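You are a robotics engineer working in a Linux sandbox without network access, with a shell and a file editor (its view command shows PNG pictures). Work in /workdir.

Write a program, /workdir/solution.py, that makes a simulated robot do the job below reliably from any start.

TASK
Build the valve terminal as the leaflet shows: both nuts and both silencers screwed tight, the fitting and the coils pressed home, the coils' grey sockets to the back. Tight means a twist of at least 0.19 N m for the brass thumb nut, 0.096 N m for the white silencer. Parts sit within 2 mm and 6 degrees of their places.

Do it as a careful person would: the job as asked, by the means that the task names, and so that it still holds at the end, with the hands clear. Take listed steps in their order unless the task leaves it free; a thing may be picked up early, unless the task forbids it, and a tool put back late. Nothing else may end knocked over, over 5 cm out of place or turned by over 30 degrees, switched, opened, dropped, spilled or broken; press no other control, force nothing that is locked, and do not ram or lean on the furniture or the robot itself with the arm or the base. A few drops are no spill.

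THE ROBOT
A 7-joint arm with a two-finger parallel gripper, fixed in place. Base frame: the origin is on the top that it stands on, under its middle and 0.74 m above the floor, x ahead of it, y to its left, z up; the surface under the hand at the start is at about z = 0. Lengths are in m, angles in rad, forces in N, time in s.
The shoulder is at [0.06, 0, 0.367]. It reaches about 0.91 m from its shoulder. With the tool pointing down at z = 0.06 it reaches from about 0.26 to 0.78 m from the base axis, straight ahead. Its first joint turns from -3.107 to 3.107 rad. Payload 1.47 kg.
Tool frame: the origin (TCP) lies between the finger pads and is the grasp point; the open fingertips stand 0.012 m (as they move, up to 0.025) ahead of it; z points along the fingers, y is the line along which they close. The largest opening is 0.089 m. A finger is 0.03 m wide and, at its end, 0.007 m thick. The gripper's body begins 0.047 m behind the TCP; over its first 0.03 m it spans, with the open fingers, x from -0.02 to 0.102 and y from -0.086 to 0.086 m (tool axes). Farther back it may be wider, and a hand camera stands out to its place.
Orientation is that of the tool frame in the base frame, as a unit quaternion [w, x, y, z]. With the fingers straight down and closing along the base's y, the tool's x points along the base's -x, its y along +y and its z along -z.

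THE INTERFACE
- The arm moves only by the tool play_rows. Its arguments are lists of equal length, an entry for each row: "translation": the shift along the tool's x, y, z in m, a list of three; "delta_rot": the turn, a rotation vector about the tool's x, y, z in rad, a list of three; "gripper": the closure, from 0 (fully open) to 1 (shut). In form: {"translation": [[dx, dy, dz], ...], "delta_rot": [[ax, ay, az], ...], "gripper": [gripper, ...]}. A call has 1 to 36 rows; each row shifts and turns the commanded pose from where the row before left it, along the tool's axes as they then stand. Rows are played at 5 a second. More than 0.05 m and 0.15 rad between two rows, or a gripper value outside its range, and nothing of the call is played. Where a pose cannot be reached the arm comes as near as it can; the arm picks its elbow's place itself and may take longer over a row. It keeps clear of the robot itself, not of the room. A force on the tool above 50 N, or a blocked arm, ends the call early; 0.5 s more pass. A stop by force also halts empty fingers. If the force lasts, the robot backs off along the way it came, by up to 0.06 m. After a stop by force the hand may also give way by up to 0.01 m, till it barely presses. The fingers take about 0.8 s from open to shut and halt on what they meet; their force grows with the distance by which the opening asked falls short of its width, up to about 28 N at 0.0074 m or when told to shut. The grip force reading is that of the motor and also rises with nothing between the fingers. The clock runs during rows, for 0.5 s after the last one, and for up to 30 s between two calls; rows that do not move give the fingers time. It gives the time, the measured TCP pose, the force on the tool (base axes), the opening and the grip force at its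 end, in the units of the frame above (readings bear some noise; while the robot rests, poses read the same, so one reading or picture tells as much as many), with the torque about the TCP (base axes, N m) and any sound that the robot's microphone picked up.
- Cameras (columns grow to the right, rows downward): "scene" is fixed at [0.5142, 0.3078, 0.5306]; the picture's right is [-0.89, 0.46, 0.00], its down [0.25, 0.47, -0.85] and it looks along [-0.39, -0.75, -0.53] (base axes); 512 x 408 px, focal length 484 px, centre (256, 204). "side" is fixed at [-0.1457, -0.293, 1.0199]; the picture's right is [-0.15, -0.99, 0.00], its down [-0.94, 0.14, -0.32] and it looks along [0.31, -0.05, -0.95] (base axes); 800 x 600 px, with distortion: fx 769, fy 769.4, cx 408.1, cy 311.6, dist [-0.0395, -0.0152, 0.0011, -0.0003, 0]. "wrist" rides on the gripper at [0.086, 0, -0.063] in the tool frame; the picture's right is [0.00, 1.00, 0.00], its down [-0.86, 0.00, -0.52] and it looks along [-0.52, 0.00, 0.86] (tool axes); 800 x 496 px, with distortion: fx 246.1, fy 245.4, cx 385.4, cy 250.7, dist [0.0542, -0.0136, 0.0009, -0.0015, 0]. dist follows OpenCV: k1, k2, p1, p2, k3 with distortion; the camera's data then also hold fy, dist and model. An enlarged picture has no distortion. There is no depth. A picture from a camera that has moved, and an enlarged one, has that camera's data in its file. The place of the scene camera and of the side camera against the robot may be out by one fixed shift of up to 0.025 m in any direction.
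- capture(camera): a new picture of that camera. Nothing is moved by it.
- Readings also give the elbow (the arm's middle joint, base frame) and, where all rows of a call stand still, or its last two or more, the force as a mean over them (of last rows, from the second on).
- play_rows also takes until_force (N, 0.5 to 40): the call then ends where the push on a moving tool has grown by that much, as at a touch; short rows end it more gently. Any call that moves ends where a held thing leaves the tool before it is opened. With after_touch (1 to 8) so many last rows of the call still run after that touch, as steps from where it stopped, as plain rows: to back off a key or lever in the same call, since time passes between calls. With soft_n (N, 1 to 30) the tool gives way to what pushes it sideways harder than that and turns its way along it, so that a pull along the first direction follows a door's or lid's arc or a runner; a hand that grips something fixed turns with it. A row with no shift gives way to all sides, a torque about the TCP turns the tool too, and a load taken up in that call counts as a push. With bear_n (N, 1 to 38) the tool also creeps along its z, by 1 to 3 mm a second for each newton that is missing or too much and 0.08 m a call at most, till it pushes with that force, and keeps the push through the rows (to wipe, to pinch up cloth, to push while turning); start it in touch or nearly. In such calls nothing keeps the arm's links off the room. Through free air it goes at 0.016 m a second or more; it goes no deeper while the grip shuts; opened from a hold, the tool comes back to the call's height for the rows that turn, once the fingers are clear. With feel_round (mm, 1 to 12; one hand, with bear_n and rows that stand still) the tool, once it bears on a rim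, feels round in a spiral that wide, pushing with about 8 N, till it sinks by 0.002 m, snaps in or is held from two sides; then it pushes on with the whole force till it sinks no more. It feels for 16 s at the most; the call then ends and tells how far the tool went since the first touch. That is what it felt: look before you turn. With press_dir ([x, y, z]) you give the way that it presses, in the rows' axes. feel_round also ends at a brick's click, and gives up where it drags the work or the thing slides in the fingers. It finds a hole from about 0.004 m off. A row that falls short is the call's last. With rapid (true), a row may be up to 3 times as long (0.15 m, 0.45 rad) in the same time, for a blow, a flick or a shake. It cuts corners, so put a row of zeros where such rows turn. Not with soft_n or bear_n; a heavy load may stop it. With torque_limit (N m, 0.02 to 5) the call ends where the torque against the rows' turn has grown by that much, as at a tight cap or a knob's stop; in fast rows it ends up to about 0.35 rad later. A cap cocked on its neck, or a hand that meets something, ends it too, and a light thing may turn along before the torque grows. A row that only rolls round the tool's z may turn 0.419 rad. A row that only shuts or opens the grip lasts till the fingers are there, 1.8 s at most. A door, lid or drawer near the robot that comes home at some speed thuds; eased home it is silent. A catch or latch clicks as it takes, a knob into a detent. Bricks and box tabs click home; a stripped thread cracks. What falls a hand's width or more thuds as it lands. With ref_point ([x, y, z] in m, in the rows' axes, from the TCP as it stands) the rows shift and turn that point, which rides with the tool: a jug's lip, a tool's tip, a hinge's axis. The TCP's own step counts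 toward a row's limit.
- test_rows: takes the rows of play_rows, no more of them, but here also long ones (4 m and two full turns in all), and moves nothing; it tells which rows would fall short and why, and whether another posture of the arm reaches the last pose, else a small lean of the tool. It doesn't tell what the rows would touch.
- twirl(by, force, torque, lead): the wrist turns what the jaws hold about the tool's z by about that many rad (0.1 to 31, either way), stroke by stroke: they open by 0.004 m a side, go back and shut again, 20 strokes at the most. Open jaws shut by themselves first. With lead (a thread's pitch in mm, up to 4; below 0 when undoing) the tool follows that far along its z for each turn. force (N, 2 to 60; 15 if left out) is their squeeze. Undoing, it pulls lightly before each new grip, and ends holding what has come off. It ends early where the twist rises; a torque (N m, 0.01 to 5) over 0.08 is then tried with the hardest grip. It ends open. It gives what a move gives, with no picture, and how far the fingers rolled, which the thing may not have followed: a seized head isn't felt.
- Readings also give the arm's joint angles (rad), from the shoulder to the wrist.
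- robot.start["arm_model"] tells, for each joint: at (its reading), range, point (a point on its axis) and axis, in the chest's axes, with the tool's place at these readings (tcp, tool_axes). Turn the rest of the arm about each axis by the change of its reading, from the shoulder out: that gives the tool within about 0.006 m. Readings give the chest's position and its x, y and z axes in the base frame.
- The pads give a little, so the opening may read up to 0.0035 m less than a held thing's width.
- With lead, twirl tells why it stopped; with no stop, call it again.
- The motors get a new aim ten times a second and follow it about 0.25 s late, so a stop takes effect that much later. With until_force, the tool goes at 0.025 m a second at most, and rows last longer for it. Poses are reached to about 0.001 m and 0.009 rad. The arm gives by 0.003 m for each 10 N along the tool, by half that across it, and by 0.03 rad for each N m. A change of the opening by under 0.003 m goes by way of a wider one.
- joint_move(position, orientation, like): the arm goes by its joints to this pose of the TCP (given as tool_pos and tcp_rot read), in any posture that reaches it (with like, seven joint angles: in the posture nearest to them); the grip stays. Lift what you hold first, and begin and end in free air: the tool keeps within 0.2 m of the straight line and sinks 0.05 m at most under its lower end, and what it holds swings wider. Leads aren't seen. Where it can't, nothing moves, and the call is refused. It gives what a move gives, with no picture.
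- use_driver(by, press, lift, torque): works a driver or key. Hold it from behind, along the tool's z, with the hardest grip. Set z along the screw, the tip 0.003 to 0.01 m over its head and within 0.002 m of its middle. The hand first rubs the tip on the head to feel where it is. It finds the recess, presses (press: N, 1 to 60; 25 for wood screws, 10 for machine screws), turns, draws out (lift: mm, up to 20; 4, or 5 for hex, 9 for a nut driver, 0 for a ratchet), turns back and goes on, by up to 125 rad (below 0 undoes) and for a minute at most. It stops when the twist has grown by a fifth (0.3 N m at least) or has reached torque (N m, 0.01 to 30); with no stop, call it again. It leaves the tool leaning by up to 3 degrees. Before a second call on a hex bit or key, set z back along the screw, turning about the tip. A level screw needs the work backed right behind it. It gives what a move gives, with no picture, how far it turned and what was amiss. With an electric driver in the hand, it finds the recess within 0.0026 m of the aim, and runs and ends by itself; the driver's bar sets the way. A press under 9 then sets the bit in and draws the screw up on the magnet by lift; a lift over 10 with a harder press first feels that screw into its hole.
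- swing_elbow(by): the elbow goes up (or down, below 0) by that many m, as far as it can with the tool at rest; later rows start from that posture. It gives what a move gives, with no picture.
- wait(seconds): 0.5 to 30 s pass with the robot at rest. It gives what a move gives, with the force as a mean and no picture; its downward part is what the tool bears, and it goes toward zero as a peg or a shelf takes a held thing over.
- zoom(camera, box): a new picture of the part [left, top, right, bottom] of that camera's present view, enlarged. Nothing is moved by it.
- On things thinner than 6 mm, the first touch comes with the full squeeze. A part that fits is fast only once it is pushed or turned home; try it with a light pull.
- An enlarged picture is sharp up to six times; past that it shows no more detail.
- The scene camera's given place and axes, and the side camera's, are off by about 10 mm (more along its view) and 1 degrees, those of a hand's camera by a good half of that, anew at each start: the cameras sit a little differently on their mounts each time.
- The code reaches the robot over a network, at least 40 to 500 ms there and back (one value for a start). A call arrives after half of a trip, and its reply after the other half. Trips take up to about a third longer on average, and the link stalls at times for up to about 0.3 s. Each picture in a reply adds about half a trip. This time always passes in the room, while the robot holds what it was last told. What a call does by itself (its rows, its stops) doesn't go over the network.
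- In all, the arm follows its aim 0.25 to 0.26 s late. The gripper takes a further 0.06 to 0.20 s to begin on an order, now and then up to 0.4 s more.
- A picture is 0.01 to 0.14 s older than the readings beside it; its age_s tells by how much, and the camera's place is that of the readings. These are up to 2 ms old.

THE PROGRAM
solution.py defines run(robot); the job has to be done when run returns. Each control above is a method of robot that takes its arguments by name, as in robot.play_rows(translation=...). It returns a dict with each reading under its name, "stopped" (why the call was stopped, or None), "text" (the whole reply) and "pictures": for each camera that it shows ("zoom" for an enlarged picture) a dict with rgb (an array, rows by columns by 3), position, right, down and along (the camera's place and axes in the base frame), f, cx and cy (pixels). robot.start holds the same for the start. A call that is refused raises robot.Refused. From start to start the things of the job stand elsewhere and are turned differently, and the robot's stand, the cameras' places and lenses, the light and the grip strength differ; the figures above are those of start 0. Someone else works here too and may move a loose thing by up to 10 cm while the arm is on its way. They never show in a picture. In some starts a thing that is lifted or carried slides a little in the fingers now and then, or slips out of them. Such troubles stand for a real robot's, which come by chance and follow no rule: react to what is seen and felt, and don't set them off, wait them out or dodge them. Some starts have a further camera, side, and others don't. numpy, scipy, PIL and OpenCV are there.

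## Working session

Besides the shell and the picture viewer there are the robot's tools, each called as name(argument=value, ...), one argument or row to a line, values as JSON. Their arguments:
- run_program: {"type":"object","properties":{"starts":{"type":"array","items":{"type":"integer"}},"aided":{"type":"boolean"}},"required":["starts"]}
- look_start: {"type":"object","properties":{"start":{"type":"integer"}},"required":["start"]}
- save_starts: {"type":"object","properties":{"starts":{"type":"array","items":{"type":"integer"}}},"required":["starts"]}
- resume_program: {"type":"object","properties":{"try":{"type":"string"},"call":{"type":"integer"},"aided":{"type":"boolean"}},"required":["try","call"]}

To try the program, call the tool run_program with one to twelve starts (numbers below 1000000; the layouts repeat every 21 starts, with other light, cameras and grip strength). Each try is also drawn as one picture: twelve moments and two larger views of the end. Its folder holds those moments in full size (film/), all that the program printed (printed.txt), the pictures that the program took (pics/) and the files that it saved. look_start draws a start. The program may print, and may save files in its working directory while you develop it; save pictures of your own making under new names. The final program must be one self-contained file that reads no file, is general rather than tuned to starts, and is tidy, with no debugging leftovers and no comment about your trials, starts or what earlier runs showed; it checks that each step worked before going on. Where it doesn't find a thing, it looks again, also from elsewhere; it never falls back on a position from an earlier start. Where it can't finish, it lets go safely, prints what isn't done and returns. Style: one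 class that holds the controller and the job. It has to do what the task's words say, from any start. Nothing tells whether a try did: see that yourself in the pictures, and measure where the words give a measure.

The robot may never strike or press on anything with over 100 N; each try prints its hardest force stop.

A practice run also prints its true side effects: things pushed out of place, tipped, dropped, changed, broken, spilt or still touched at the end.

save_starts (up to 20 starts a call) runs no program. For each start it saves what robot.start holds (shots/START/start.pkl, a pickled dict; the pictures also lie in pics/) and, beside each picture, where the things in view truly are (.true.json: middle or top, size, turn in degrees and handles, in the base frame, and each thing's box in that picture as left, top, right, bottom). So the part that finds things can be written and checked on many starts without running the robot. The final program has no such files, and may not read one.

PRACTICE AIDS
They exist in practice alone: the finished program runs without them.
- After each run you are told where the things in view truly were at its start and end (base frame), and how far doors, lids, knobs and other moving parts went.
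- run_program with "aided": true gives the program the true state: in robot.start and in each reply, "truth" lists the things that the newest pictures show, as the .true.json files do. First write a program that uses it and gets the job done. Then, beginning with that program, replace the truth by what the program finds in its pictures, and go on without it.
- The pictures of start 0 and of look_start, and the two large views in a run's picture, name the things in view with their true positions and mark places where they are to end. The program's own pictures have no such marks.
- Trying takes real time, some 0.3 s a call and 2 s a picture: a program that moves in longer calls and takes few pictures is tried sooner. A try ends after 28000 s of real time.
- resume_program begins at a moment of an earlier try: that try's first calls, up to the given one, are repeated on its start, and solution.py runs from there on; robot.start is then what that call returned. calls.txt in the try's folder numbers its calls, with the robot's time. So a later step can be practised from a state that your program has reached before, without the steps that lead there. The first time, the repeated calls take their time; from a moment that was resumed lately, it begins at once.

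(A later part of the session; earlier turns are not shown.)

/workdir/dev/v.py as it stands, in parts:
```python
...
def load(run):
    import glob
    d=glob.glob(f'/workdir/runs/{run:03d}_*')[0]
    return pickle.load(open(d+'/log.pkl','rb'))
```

View /workdir/tmp/a.png

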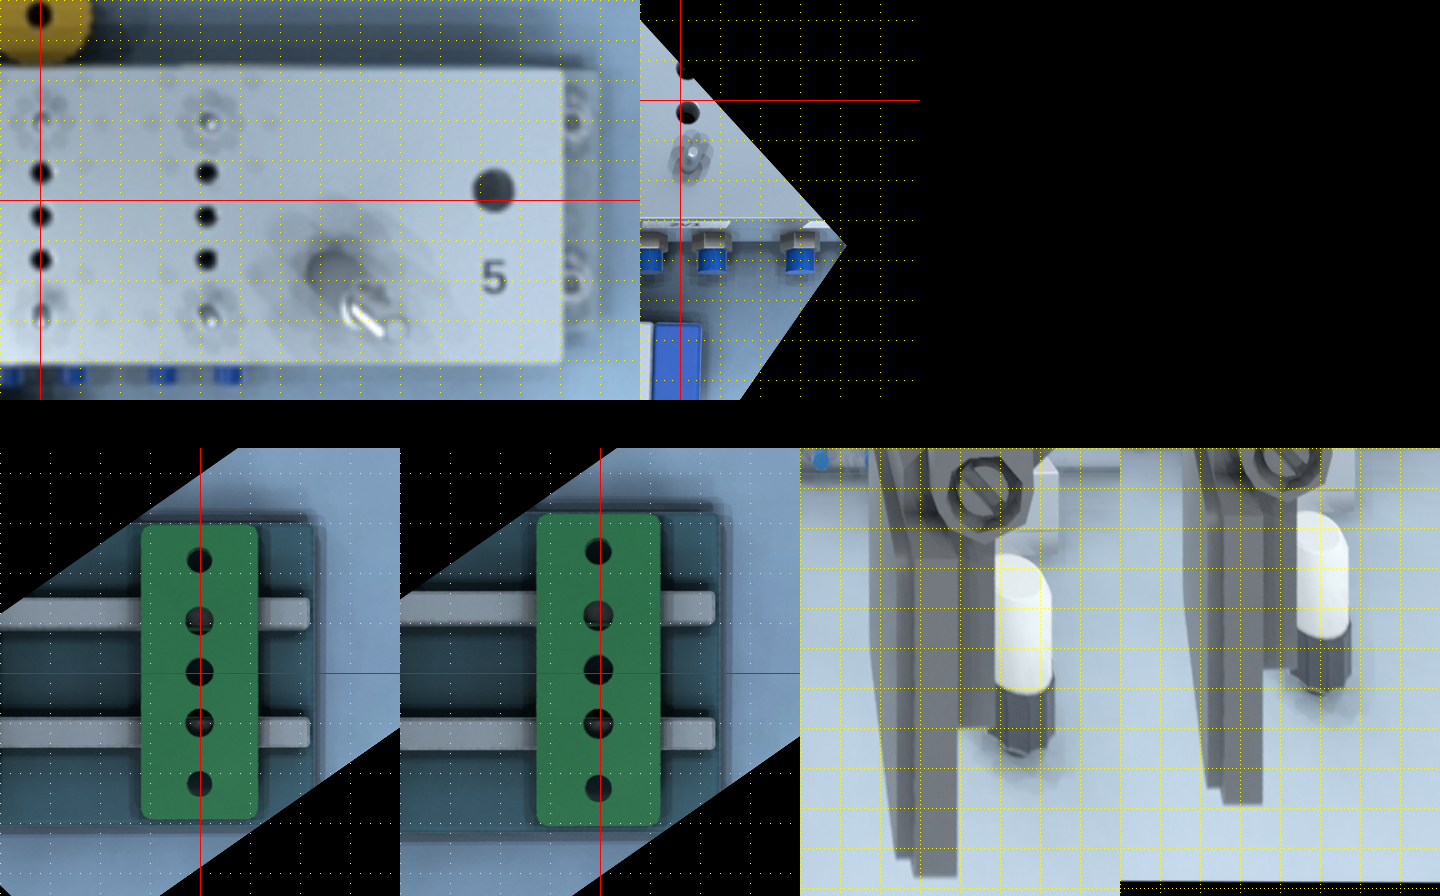

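```bash
cd /workdir; ls; ls dev runs
```

```text
dev
pics
runs
shots
solution.py
start0
tmp
dev:
base0.py
cal0.py
cal7.npy
e1.py
e2.py
e3.py
e4.py
e5.py
e6.py
e7.py
e8.py
e9.py
fit0.py
fit1.py
fit2.py
hand0.py
v.py

runs:
002_start1
003_start7
004_start7
005_start7
006_start7
007_start7
008_start7
009_start7
010_start7
011_start7
012_start7
013_start7
014_start7
```

```bash
cd /workdir; cat dev/base0.py; cat dev/v.py; cat dev/cal0.py; cat dev/fit0.py
```

```text
import numpy as np, time, pickle, cv2
from scipy.spatial.transform import Rotation as Rot
np.set_printoptions(precision=4,suppress=True,linewidth=160)
def Rq(q): return Rot.from_quat([q[1],q[2],q[3],q[0]]).as_matrix()
def qR(R):
    x,y,z,w=Rot.from_matrix(R).as_quat(); return [w,x,y,z]
def rv(w): return cv2.Rodrigues(np.asarray(w,float))[0]
def lg(R): return Rot.from_matrix(R).as_rotvec()
def tool(yaw,pitch=0):
    """yaw: heading of the tool's x (camera side)."""
    c,s=np.cos(yaw),np.sin(yaw)
    return np.array([[c,s,0],[s,-c,0],[0,0,-1.]])@rv([0,pitch,0])
class Arm:
    def __init__(s,robot):
        s.robot=robot; st=robot.start; s.r=st
        s.p=np.array(st['tool_pos']); s.R=Rq(st['tcp_rot']); s.g=0.
        s.log=[]
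        m=st.get('arm_model')
        if m:
            s.at=np.array(m['at']); s.rng=np.array(m['range']); s.pt=np.array(m['point'])+st['chest position']; s.ax=np.array(m['axis']); s.ax/=np.linalg.norm(s.ax,axis=1)[:,None]
            s.t0=np.array(m['tcp'])+st['chest position']; s.R0=np.array(m['tool_axes']).T
    def fk(s,q):
        R=np.eye(3); t=np.zeros(3); P=[];A=[]
        for i in range(7):
            P.append(R@s.pt[i]+t);A.append(R@s.ax[i])
            Ri=rv(s.ax[i]*(q[i]-s.at[i])); t=t+R@(s.pt[i]-Ri@s.pt[i]); R=R@Ri
        return R@s.t0+t,R@s.R0,np.array(P),np.array(A)
    def ik(s,p,R):
        az=np.arctan2(p[1],p[0]-0.06); yaw=np.arctan2(R[1,0],R[0,0])
        q=np.array([az,0.2,0,1.9,0,1.0,(az-yaw+np.pi)%(2*np.pi)-np.pi])
        for it in range(60):
            t,Rc,P,A=s.fk(q); e=np.r_[p-t,lg(R@Rc.T)]
            if np.linalg.norm(e)<1e-4: break
            J=np.vstack([np.cross(A,t-P).T,A.T]); J[:,2]=0
            dq=J.T@np.linalg.solve(J@J.T+1e-4*np.eye(6),e); dq*=min(1,0.4/np.abs(dq).max())
            q=q+dq; q[6]=(q[6]+np.pi)%(2*np.pi)-np.pi; q[:6]=np.clip(q[:6],s.rng[:6,0],s.rng[:6,1])
        return q,np.linalg.norm(e)
    def keep(s,r):
        if 'tool_pos' in r: s.r=r
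        return r
    @property
    def mp(s): return np.array(s.r['tool_pos'])
    @property
    def mR(s): return Rq(s.r['tcp_rot'])
    def jump(s,p,R):
        p=np.array(p,float); q,e=s.ik(p,R); t=time.time(); c=s.r['clock']
        try: r=s.keep(s.robot.joint_move(position=p.tolist(),orientation=qR(R),like=q.tolist()))
        except s.robot.Refused as x:
            print('refused',p,q,e,x); return None
        s.p,s.R=p,R
        print('jump',round(time.time()-t,1),round(r['clock']-c,1),'e',round(e,4),'err',(s.mp-p)*1e3,lg(R.T@s.mR),'dq',np.array(r['joint angles'])-q,r['stopped'])
        return r
    def goto(s,p,R=None,g=None,step=0.04,hold=0,quiet=False,**kw):
        R=s.R if R is None else R; s.g=s.g if g is None else g
        p=np.array(p,float); w=lg(s.R.T@R); d=p-s.p
        n=int(max(1,np.ceil(np.linalg.norm(d)/step),np.ceil(np.linalg.norm(w)/0.14)))
        T=[];Rc=s.R
        for i in range(n):
            T.append((Rc.T@d/n).tolist()); Rc=Rc@rv(w/n)
        r=s.keep(s.robot.play_rows(translation=T+[[0,0,0]]*hold,delta_rot=[(w/n).tolist()]*n+[[0,0,0]]*hold,gripper=[s.g]*(n+hold),**kw))
        s.p,s.R=p,R
        if not quiet: print('goto',n,'err',(s.mp-p)*1e3,lg(R.T@s.mR),r['stopped'])
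        return r
    def snap(s,box=None,cam='wrist',tag=''):
        r=s.robot.zoom(camera=cam,box=box) if box is not None else s.robot.capture(camera=cam)
        pic=dict(list(r['pictures'].values())[0]); pic.update(tp=s.mp,tq=s.r['tcp_rot'],q=s.r['joint angles'],gap=s.r['finger_gap'],tag=tag,cam=cam,box=box)
        s.log.append(pic); return pic
    def save(s): pickle.dump(s.log,open('log.pkl','wb'))
CAMP=np.array([0.086,0,-0.063]); CAMR=np.array([[0,1,0],[-0.8559,0,-0.5172],[-0.5172,0,0.8559]]).T
def view(a,X,az,el,D,size,tag,off=0.0):
    """camera at azimuth az / elevation el from X; optical axis off rad steeper"""
    X=np.array(X); c=X+D*np.array([np.cos(az)*np.cos(el),np.sin(az)*np.cos(el),np.sin(el)])
    pitch=-(np.pi/2-np.radians(31.14)-(el+off))
    R=tool(az,pitch); p=c-R@CAMP
    q,e=a.ik(p,R)
    if e>1e-3 or abs(q[6])>3.0: print('no ik',tag,az,el); return
    if a.mp[2]<0.2: a.goto(a.p+[0,0,0.2-a.p[2]],quiet=True)
    up=np.array([0,0,max(0,0.2-p[2])])
    if a.jump(p+up,R) is None: return
    a.goto(p,hold=2,quiet=True)
    x=CAMR.T@(a.mR.T@(X-a.mp)-CAMP); u=385.4+246*x[0]/x[2]; v=250.7+246*x[1]/x[2]-7; h=max(41,246*size/x[2]/2)
    a.snap([u-h*1.61,v-h,u+h*1.61,v+h],tag=tag); a.log[-1]['X']=X
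def tip(gap): return np.interp(gap,[0,.0126,.022,.04,.062,.0886],[.0244,.0252,.0253,.0241,.0207,.0123])
def G(gap): return float(np.clip(1-gap/.0887,0,1))
def show(a,tag):
    r=a.r; t=r['text'].split('\n'); k=[l for l in t if not l.startswith(('clock','tool_pos','tcp_rot','ft_force','wrist_torque','finger_','joint','elbow','chest','mean force'))]
    print(tag,'t',r['clock'],(a.mp*1e3).round(1),'F',r.get('mean force',r['ft_force']),'gap',r['finger_gap'],r['finger_force'],[l[:16] if 'commanded' in l else l for l in k])
def qjump(a,p,R,like=None):
    p=np.array(p,float); q=a.ik(p,R)[0] if like is None else np.array(like)
    a.keep(a.robot.joint_move(position=p.tolist(),orientation=qR(R),like=q.tolist())); a.p,a.R=p,R
def fine(a,p,R):
    for i in range(4):
        qjump(a,p,R,a.r['joint angles'])
        if np.linalg.norm((a.mp-p)[:2])<.00035: break
def touch(a,d,f,**kw):
    p0=a.p.copy(); d=np.array(d,float); r=a.goto(a.p+d,quiet=True,until_force=f,**kw)
    if r['stopped']: u=d/np.linalg.norm(d); a.p=p0+u*((a.mp-p0)@u)
    return r
def pick(a,xy,yaw,ztip,w,opening,g=1.0):
    R=tool(yaw); p=np.array([*xy,ztip+tip(w)])
    a.goto(a.p+[0,0,max(0,0.17-a.p[2])],quiet=True); qjump(a,[*xy,0.17],R); a.goto(p+[0,0,.002],g=G(opening),quiet=True); fine(a,p,R); 
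    a.goto(p,g=g,hold=3,quiet=True); off=a.mR.T@(np.array([*xy,0])-a.mp); a.snap([265,250,505,400],tag='held')
    a.goto([*xy,0.17],quiet=True); a.snap([265,250,505,400],tag='held'); return off
MAN=np.array([.4545,-.0992,0]); MY=-.7847
def man(x,y,z): return MAN+rv([0,0,MY])@np.array([x,y,z])/1e3
def over(a,X,yaw,off,clear=.003):
    R=tool(yaw); off=off*[1,0,1]; p=X-R@off
    qjump(a,[*p[:2],0.18],R); a.goto(p+[0,0,clear+.003],quiet=True); fine(a,p+[0,0,clear],R); a.snap([265,230,505,380],tag='over'); return p
def bear(a,f,n=5,**kw):
    a.keep(a.robot.play_rows(translation=[[0,0,0]]*n,delta_rot=[[0,0,0]]*n,gripper=[a.g]*n,bear_n=f,**kw)); a.p=a.mp
def leave(a,gap):
    a.goto(a.p,g=G(gap),hold=2,quiet=True); a.goto(a.p+[0,0,.04],quiet=True); a.snap([265,150,505,300],tag='left')
import cv2,numpy as np,pickle,sys
def sheet(I,cols,out='/workdir/tmp/a.png',w=None):
    if w: I=[cv2.resize(i,(w,int(i.shape[0]*w/i.shape[1])),interpolation=cv2.INTER_AREA) for i in I]
    H=max(i.shape[0] for i in I);W=max(i.shape[1] for i in I)
    I=[cv2.copyMakeBorder(i,0,H-i.shape[0],0,W-i.shape[1],0) for i in I]
    while len(I)%cols: I.append(I[0]*0)
    cv2.imwrite(out,np.vstack([np.hstack(I[i:i+cols]) for i in range(0,len(I),cols)])[:,:,::-1])
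def load(run):
    import glob
    d=glob.glob(f'/workdir/runs/{run:03d}_*')[0]
    return pickle.load(open(d+'/log.pkl','rb'))
from v import *
exec(open('base0.py').read())
from scipy.optimize import least_squares
from scipy.ndimage import map_coordinates
L=[p for p in load(5) if p['tag']=='man']
def cam(p,c):
    Rc=np.array([p['right'],p['down'],p['along']]).T
    u,_,vt=np.linalg.svd(Rc);Rc=u@vt
    return p['position']+Rc@c[:3],Rc@rv(c[3:6])
def proj(p,c,X):
    t,R=cam(p,c); x=(X-t)@R
    f=p['f']*(1+(c[6] if len(c)>6 else 0))
    return np.stack([f*x[...,0]/x[...,2]+p['cx'],f*x[...,1]/x[...,2]+p['cy']],-1)
H=np.array([[x,y] for x in(-.04,0,.04) for y in (-.01,0,.01)]+[[-.106,.007],[.106,.007],[-.07,.022]])
def world(m,H): return np.c_[H,np.zeros(len(H))]@rv([0,0,m[3]]).T+m[:3]
m=np.array([0.4666,-0.0862,0.03,-np.pi/4])
obs=[]
for i,p in enumerate(L):
    g=p['rgb'].astype(np.float32).mean(2)
    bg=cv2.medianBlur(g.astype(np.uint8),41).astype(np.float32)
    n,lab,st,ce=cv2.connectedComponentsWithStats((g<0.62*bg).astype(np.uint8))
    ok=(st[:,4]>12)&(st[:,4]<900); ce=ce[ok]
    t,R=cam(p,np.zeros(6)); r=np.c_[(ce[:,0]-p['cx'])/p['f'],(ce[:,1]-p['cy'])/p['f'],np.ones(len(ce))]@R.T
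    X=t+r*((0.03-t[2])/r[:,2])[:,None]; Z=X[:,0]+1j*X[:,1]; Hc=H[:,0]+1j*H[:,1]
    best=(0,)
    for a in Z:
        for b in Z:
            k=(b-a)/.04
            if abs(k-np.exp(1j*m[3]))<0.2:
                d=np.abs((a+k*Hc)[:,None]-Z[None]); sc=np.maximum(0,1-d.min(1)/np.r_[[.003]*9,[.012]*3]).sum()
                if sc>best[0]: best=(sc,d,a,k)
    d=best[1]
    for k in range(12):
        if d[k].min()<(0.003 if k<9 else 0.008): obs.append((i,k,ce[d[k].argmin()]))
    print(i,best[0],best[2],abs(best[3]),np.angle(best[3]))
def res(x):
    W=world(x[6:10],np.r_[H[:9]*x[16:18],x[10:16].reshape(3,2)])
    return np.concatenate([proj(L[i],x[:6],W[k])-u for i,k,u in obs])
x=least_squares(res,np.r_[np.zeros(6),m,H[9:].ravel(),1,1],loss='soft_l1',f_scale=.5,x_scale='jac').x
print(x,np.std(res(x)))
# subpixel rims
for it in range(3):
    pts=[]
    Hh=np.r_[H[:9]*x[16:18],x[10:16].reshape(3,2)]
    rad=np.r_[[.0025]*9,[.0048]*3] if it==0 else np.r_[[x[18]]*9,x[19:22]]
    an=np.linspace(0,2*np.pi,24,endpoint=False); cs=np.c_[np.cos(an),np.sin(an)]
    for i,p in enumerate(L):
        g=cv2.GaussianBlur(p['rgb'].astype(np.float32).mean(2),(0,0),0.7)
        for k in range(12):
            rr=rad[k]+np.linspace(-.0011,.0011,45)
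            P=world(x[6:10],(Hh[k]+cs[:,None]*rr[None,:,None]).reshape(-1,2)); uv=proj(p,x[:6],P).reshape(24,45,2)
            if uv.min()<2 or uv[...,1].max()>494: continue
            v=map_coordinates(g,[uv[...,1],uv[...,0]],order=3); d=np.gradient(v,axis=1)
            for a in range(24):
                j=d[a].argmax()
                if 2<j<42: pts.append((i,k,*uv[a,j]))
    pts=np.array(pts)
    def res2(x):
        Hh=np.r_[H[:9]*x[16:18],x[10:16].reshape(3,2)]; rad=np.r_[[x[18]]*9,x[19:22]]; W=world(x[6:10],Hh); out=[]
        for i,p in enumerate(L):
            s=pts[pts[:,0]==i]; t,R=cam(p,x[:6]); k=s[:,1].astype(int)
            r=np.c_[(s[:,2]-p['cx'])/p['f'],(s[:,3]-p['cy'])/p['f'],np.ones(len(s))]@R.T
            X=t+r*((x[8]-t[2])/r[:,2])[:,None]
            out.append((np.linalg.norm((X-W[k])[:,:2],axis=1)-rad[k])*1e3)
        return np.concatenate(out)
    x=least_squares(res2,np.r_[x[:18],rad[0],rad[9:]],loss='soft_l1',f_scale=.1,x_scale='jac').x
    print(np.round(x*1000,2),np.std(res2(x)))
for i,p in enumerate(L):
    s=pts[:,0]==i
    f=lambda d: res2(np.r_[x[:6],x[6:10]+d,x[10:]])[s]
    print(i,least_squares(f,np.zeros(4),loss='soft_l1',f_scale=.1,x_scale='jac').x*1e3)
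np.save('cal7.npy',x)
from v import *
exec(open('base0.py').read())
from scipy.optimize import least_squares
from scipy.ndimage import map_coordinates
def prism(outline,z0,z1,colour,at=(0,0),taper=1.):
    o=np.asarray(outline,float); n=len(o); i=np.arange(n); j=(i+1)%n
    V=np.r_[np.c_[o+at,np.full(n,z0)],np.c_[o*taper+at,np.full(n,z1)]]
    N=np.cross(V[j]-V[i],V[i+n]-V[i]); N=np.r_[N/np.linalg.norm(N,axis=1)[:,None],[[0,0,-1],[0,0,1]]]
    D=np.r_[(N[:n]*V[:n]).sum(1),-z0,z1]
    E=np.r_[np.c_[i,j,i,i*0+n],np.c_[i+n,j+n,i,i*0+n+1],np.c_[j,j+n,i,j]]
    return dict(V=V,N=N,D=D,E=E,colour=colour)
def rod(r,z0,z1,colour,at=(0,0),top=None):
    a=np.linspace(0,2*np.pi,32,endpoint=False)
    return prism(r*np.c_[np.cos(a),np.sin(a)],z0,z1,colour,at,1 if top is None else top/r)
def block(hx,y0,y1,z0,z1,colour,c=0.4):
    return prism([(hx,y0+c),(hx,y1-c),(hx-c,y1),(c-hx,y1),(-hx,y1-c),(-hx,y0+c),(c-hx,y0),(hx-c,y0)],z0,z1,colour)
def hole(r,z,at=(0,0)): return rod(r,z-.02,z+.02,'dark',at)
def hidden(P,eye,solids):
    h=np.zeros(len(P),bool)
    for s in solids:
        a=P@s['N'].T-s['D']+0.15; b=(eye-P)@s['N'].T
        with np.errstate(divide='ignore',invalid='ignore'): t=-a/b
        h|=np.maximum(np.where(b<0,t,0).max(1),0)<np.where(b>0,t,1).min(1)
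    return h
def contour(solids,eye,step):
    out=[]
    for k,s in enumerate(solids):
        front=s['N']@eye>s['D']; E=s['E']; E=E[front[E[:,2]]!=front[E[:,3]]]
        if s.get('crease'): E=s['E'][(s['E'][:,3]==len(s['D'])-1)&front[-1]|(front[s['E'][:,2]]!=front[s['E'][:,3]])]
        for e in E:
            a,b=s['V'][e[0]],s['V'][e[1]]; l=np.linalg.norm(b-a)
            if l<0.1: continue
            n=max(1,int(l/step))
            out+=[(k,*e[:2],(i+.5)/n) for i in range(n)]
    return np.array(out)
def pts(solids,C):
    A=np.array([solids[int(k)]['V'][int(i)] for k,i,j,t in C]);B=np.array([solids[int(k)]['V'][int(j)] for k,i,j,t in C])
    return A+(B-A)*C[:,3:4],(B-A)/np.linalg.norm(B-A,axis=1)[:,None]
def cam(p,c):
    Rc=np.array([p['right'],p['down'],p['along']]).T
    u,_,vt=np.linalg.svd(Rc);Rc=u@vt
    return (p['position']+Rc@c[:3])*1e3,Rc@rv(c[3:6])
def proj(p,X):
    x=(X-p['t'])@p['Rc']
    return np.stack([p['f']*x[...,0]/x[...,2]+p['cx'],p['f']*x[...,1]/x[...,2]+p['cy']],-1)
def fit(views,model,pose,d0,tag,ranges=(2.5,1.5,1.,.7,.5,.5)):
    x=np.r_[pose,np.zeros(2*len(views)),d0].astype(float); x0=x.copy(); nv=len(views)
    W=lambda x,P,i: P@rv([0,0,x[2]]).T+[x[0],x[1],0]+views[i]['Rc'][:,:2]@x[3+2*i:5+2*i]
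    for it,rg in enumerate(ranges):
        S=model(*x[3+2*nv:]); obs=[]
        for i,p in enumerate(views):
            eye=rv([0,0,-x[2]])@(p['t']-[x[0],x[1],0]); C=contour(S,eye,1.0); P,T=pts(S,C); k=~hidden(P,eye,S); C,P,T=C[k],P[k],T[k]
            uv=proj(p,W(x,P,i)); t=proj(p,W(x,P+T*.1,i))-uv; t/=np.linalg.norm(t,axis=1)[:,None]; n=t[:,::-1]*[1,-1]
            sc=p['f']/((W(x,P,i)-p['t'])@p['Rc'][:,2]).mean(); s=np.arange(-int(rg*sc*2)-2,int(rg*sc*2)+3)*.5
            q=uv[:,None]+n[:,None]*s[None,:,None]; im=cv2.GaussianBlur(p['rgb'].astype(np.float32),(0,0),0.9)
            v=np.stack([map_coordinates(im[...,c],[q[...,1],q[...,0]],order=1,mode='nearest') for c in range(3)],-1)
            g=np.linalg.norm(np.gradient(v,axis=1),axis=2); j=g.argmax(1); ok=(j>0)&(j<len(s)-1)&(g.max(1)>1.5)
            obs.append((C[ok],(uv+n*s[j][:,None])[ok],n[ok],sc))
        def res(x):
            S=model(*x[3+2*nv:])
            return np.concatenate([((proj(p,W(x,pts(S,C)[0],i))-u)*n).sum(1)/sc for i,(p,(C,u,n,sc)) in enumerate(zip(views,obs))]+[(x-x0)[3:3+2*nv]*.5,(x-x0)[3+2*nv:]*(.05 if it>1 else 3),(x-x0)[2:3]])
        x=least_squares(res,x,loss='cauchy',f_scale=rg/5,max_nfev=8,diff_step=None,x_scale='jac').x
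    S=model(*x[3+2*nv:]); ims=[]
    for i,p in enumerate(views):
        im=np.clip(p['rgb']*1.2,0,255).astype(np.uint8); eye=rv([0,0,-x[2]])@(p['t']-[x[0],x[1],0]); P,_=pts(S,contour(S,eye,.7)); P=P[~hidden(P,eye,S)]
        for u in proj(p,W(x,P,i)): cv2.circle(im,tuple(np.round(u*4).astype(int)),5,(255,0,0),-1,shift=2)
        ims.append(im)
    print(tag,'pose',x[:2].round(1),np.degrees(x[2]).round(1),'shift',x[3:3+2*nv].round(2),'\n   ',dict(zip(model.__code__.co_varnames,x[3+2*nv:].round(2).tolist())),'med',np.median(np.abs(res(x))).round(3))
    return ims
if __name__=='__main__':
    L=load(6); c=np.load('cal7.npy')
    for p in L: p['t'],p['Rc']=cam(p,c)
    V=lambda t:[p for p in L if p['tag']==t]; r=np.radians; I=[]
    I+=fit(V('nut'),lambda rb,z1,rh,z2,h:[rod(rb,0,z1,0),rod(rh,z1,z2,0),hole(h,z2)],[409,-277,0],[7,9,12.2,21,3.3],'nut')[:1]
    I+=fit(V('sil'),lambda rs,z1,rb,z2,rw,z3,rt,z4:[rod(rs,0,z1,0),rod(rb,z1,z2,0),rod(rw,z2,z3,0),rod(rw,z3,z4,0,top=rt)],[342,-189,0],[4.7,7,9.7,21,9,41,7.5,43],'sil')[:1]
    I+=fit(V('fit'),lambda rs,z1,rb,z2,rr,z3,h:[rod(rs,0,z1,0),rod(rb,z1,z2,0),rod(rr,z2+1,z3,0),hole(h,z3)],[769,-266,0],[5,8,7.5,24,7.2,28.5,4],'fit')[:1]
    I+=fit(V('coil'),lambda hx,y0,y1,z,sx,sy,s0,s1,h:[block(hx,y0,y1,0,z,0,.9),block(sx,y1,sy,s0,s1,0),hole(h,z)],[635+4.5*.927,-162-4.5*.375,r(68)],[11.5,-12.5,12.5,26,8,21.5,4,22,4.5],'coil')[:3]
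    I+=fit(V('valve'),lambda hx,y1,z,cx,c0,c1,cz0,cz1,sy,sr,sz:[block(hx,-29,y1,0,7,0),block(hx,c1,y1,7,z,0),block(cx,c0,c1,cz0,cz1,0),rod(sr,z,sz-2,0,(0,sy)),rod(sr,sz-2,sz,0,(0,sy),sr-1.2)],[388,-130,r(43)],[11.5,29,30,11.3,-29,-18,8,30,17,4,58],'valve')
    cr=lambda s:dict(s,crease=1)
    I+=fit(V('bar'),lambda hx,hy,z,d,h:[cr(block(hx,-hy,hy,0,z,0)),hole(h,z,(d,0)),hole(h,z,(-d,0))],[582,-41,r(-41)],[78,8,12,68,3.3],'bar')[:1]
    I+=fit(V('plate'),lambda hx,hy,z0,z1,d,h,h2:[block(hx,-hy,hy,z0,z1,0,1.2),hole(h,z1,(0,d)),hole(h,z1,(0,-d))]+[hole(h2,z1,(0,y)) for y in (-10,0,10)],[372,102,r(-45)],[11.5,29,16,19,22,2.6,2.8],'plate')[:1]
    I+=fit(V('stud'),lambda x,y,r1,z1,r2,z2:[rod(r1,30,z1,0,(x,y)),rod(r2,z1,z2,0,(x,y)),hole(5,30,(104,6))]+[hole(2.4,30,(38,y)) for y in (-10,0,10)],[454.5,-99.25,-.7847],[68,-12,5,62,2.9,84],'stud',(3,2,2,2,1,.7,.5))[:2]
    I+=fit(V('pin'),lambda y,r1,z1:[s for x in (-38,0,38) for s in [rod(r1,30,z1,0,(x,y)),rod(r1,30,z1,0,(x,-y))]+[hole(2.4,30,(x,v)) for v in (-10,0,10)]],[454.5,-99.25,-.7847],[22,2,39],'pin')[:1]
    sheet(I,3,w=530)
```

View /workdir/start0/pics/000_scene.png

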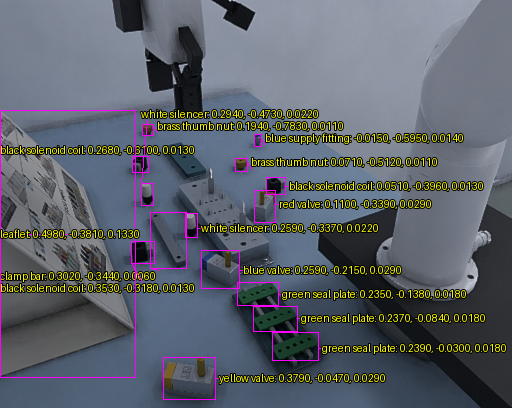

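View /workdir/start0/pics/000_wrist.png

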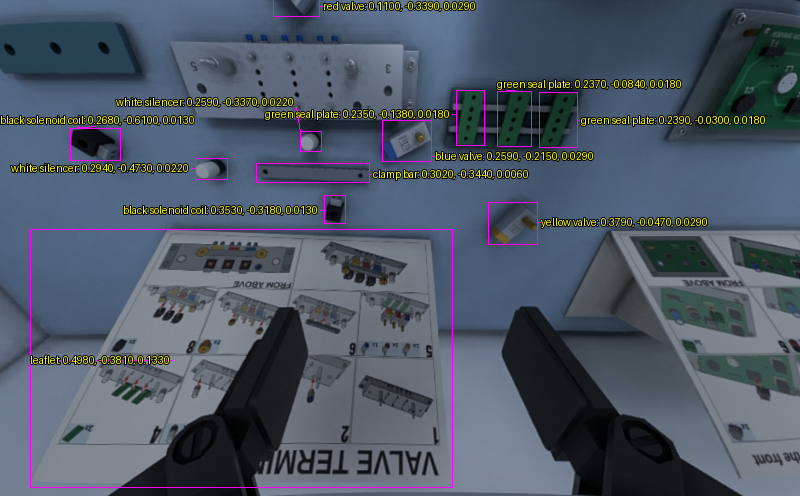

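```bash
cd /workdir; ls shots/7 shots/7/pics; cat shots/7/pics/*side*.true.json | head -c 5000; ls runs/012_start7 runs/012_start7/pics | head -40; python3 -c "
import pickle;d=pickle.load(open('shots/7/start.pkl','rb'));print(d.keys());print(d['arm_model']);print(d['text'][:3000])"
```

```text
shots/7:
pics
start.pkl

shots/7/pics:
000_scene.json
000_scene.png
000_scene.true.json
000_side.json
000_side.png
000_side.true.json
000_wrist.json
000_wrist.png
000_wrist.true.json
{"time_s": 0.0, "things": [{"name": "green seal plate", "centre": [0.296, 0.178, 0.018], "size": [0.023, 0.058, 0.003], "yaw": -45.0, "tilt": 0, "foot_top_z": [0.016, 0.019], "box": [158, 242, 180, 279]}, {"name": "blue valve", "centre": [0.388, -0.13, 0.029], "size": [0.023, 0.058, 0.058], "yaw": 43.0, "tilt": 0, "foot_top_z": [0.0, 0.058], "box": [315, 366, 358, 391]}, {"name": "green seal plate", "centre": [0.334, 0.14, 0.018], "size": [0.023, 0.058, 0.003], "yaw": -45.0, "tilt": 0, "foot_top_z": [0.016, 0.019], "box": [192, 246, 214, 283]}, {"name": "red valve", "centre": [0.34, 0.282, 0.029], "size": [0.023, 0.058, 0.058], "yaw": 149.0, "tilt": 0, "foot_top_z": [0.0, 0.058], "box": [147, 180, 169, 219]}, {"name": "green seal plate", "centre": [0.372, 0.102, 0.018], "size": [0.023, 0.058, 0.003], "yaw": -45.0, "tilt": 0, "foot_top_z": [0.016, 0.019], "box": [226, 249, 249, 286]}, {"name": "yellow valve", "centre": [0.249, 0.016, 0.029], "size": [0.023, 0.058, 0.058], "yaw": -134.0, "tilt": 0, "foot_top_z": [0.0, 0.058], "box": [178, 347, 225, 371]}, {"name": "clamp bar", "centre": [0.582, -0.041, 0.006], "size": [0.156, 0.016, 0.012], "yaw": -41.0, "tilt": 0, "foot_top_z": [0.0, 0.012], "box": [352, 251, 454, 267]}, {"name": "black solenoid coil", "centre": [0.698, -0.456, 0.013], "size": [0.023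, 0.034, 0.026], "yaw": -121.0, "tilt": 0, "foot_top_z": [0.0, 0.026], "box": [632, 410, 662, 431]}, {"name": "black solenoid coil", "centre": [0.635, -0.162, 0.013], "size": [0.023, 0.034, 0.026], "yaw": 68.0, "tilt": 0, "foot_top_z": [0.0, 0.026], "box": [468, 282, 494, 306]}, {"name": "black solenoid coil", "centre": [0.776, -0.366, 0.013], "size": [0.023, 0.034, 0.026], "yaw": -83.0, "tilt": 0, "foot_top_z": [0.0, 0.026], "box": [627, 328, 655, 355]}, {"name": "brass thumb nut", "centre": [0.487, -0.067, 0.011], "size": [0.025, 0.025, 0.021], "yaw": -124.0, "tilt": 0, "foot_top_z": [0.0, 0.021], "box": [356, 297, 373, 312]}, {"name": "brass thumb nut", "centre": [0.409, -0.277, 0.011], "size": [0.025, 0.025, 0.021], "yaw": 62.0, "tilt": 0, "foot_top_z": [0.0, 0.021], "box": [403, 440, 421, 458]}, {"name": "white silencer", "centre": [0.725, -0.134, 0.022], "size": [0.02, 0.02, 0.043], "yaw": -155.0, "tilt": 0, "foot_top_z": [0.0, 0.043], "box": [507, 235, 522, 255]}, {"name": "white silencer", "centre": [0.342, -0.189, 0.022], "size": [0.02, 0.02, 0.043], "yaw": -105.0, "tilt": 0, "foot_top_z": [0.0, 0.043], "box": [327, 421, 343, 438]}, {"name": "blue supply fitting", "centre": [0.769, -0.266, 0.014], "size": [0.015, 0.015, 0.028], "yaw": -67.0, "tilt": 0, "foot_top_z": [0.0, 0.029], "box": [587, 285, 600, 299]}, {"name": "seal rest", "centre": [0.334, 0.14, 0.008], "size": [0.156, 0.064, 0.016], "yaw": -45.0, "tilt": 0, "foot_top_z": [0.0, 0.016], "box": [152, 243, 259, 292]}]}runs/012_start7:
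calls.txt
film
film.png
log.pkl
pics
printed.txt
solution.py

runs/012_start7/pics:
000_scene.json
000_scene.png
000_side.json
000_side.png
000_wrist.json
000_wrist.png
011_zoom.json
011_zoom.png
017_zoom.json
017_zoom.png
022_zoom.json
022_zoom.png
031_zoom.json
031_zoom.png
033_zoom.json
033_zoom.png
038_zoom.json
038_zoom.png
048_zoom.json
048_zoom.png
063_zoom.json
063_zoom.png
066_zoom.json
066_zoom.png
071_zoom.json
071_zoom.png
076_zoom.json
076_zoom.png
083_zoom.json
083_zoom.png
dict_keys(['stopped', 'text', 'clock', 'tool_pos', 'tcp_rot', 'ft_force', 'wrist_torque', 'finger_gap', 'finger_force', 'joint angles', 'elbow', 'chest position', 'chest axes', 'pictures', 'arm_model'])
{'at': [1.57673, -0.52534, -1.22068, 2.32268, -0.5613, 1.08682, -2.45184], 'range': [[-3.05433, 3.05433], [-2.02458, 2.05949], [-3.05433, 3.05433], [-0.05236, 3.15905], [-3.05433, 3.05433], [-1.65806, 3.10669], [-3.05433, 3.05433]], 'point': [[0.06, 0.0, 0.0], [0.06, 0.0, 0.0], [0.0609, -0.1469, 0.2535], [0.1101, -0.1311, 0.2626], [0.3937, 0.0495, 0.1613], [0.3937, 0.0495, 0.1613], [0.4524, 0.0979, 0.0643]], 'axis': [[0.0, 0.0, 1.0], [-1.0, -0.006, 0.0], [0.003, -0.5015, 0.8652], [-0.3478, 0.8106, 0.471], [0.6828, 0.5633, -0.4653], [-0.6365, 0.7713, -0.0001], [0.0001, -0.0001, -1.0]], 'slides': [False, False, False, False, False, False, False], 'tcp': [0.4524, 0.0979, -0.0855], 'tool_axes': [[-1.0, -0.0002, -0.0001], [-0.0002, 1.0, -0.0001], [0.0001, -0.0001, -1.0]]}
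clock: 0.0
tool_pos: [0.4522, 0.0981, 0.2812]
tcp_rot: [0.0, 0.0, 1.0, 0.0]
ft_force: [-0.1, -0.1, 1.0]
wrist_torque: [0.02, -0.01, 0.01]
finger_gap: 0.0886
finger_force: 0.1
joint angles: [1.576, -0.525, -1.22, 2.323, -0.562, 1.087, -2.452]
elbow: [0.1062, -0.1338, 0.6326]
chest position: [-0.0001, -0.0, 0.3669]
chest axes: [[1.0, 0.0004, 0.0], [-0.0004, 1.0, 0.0], [0.0, 0.0, 1.0]]
```

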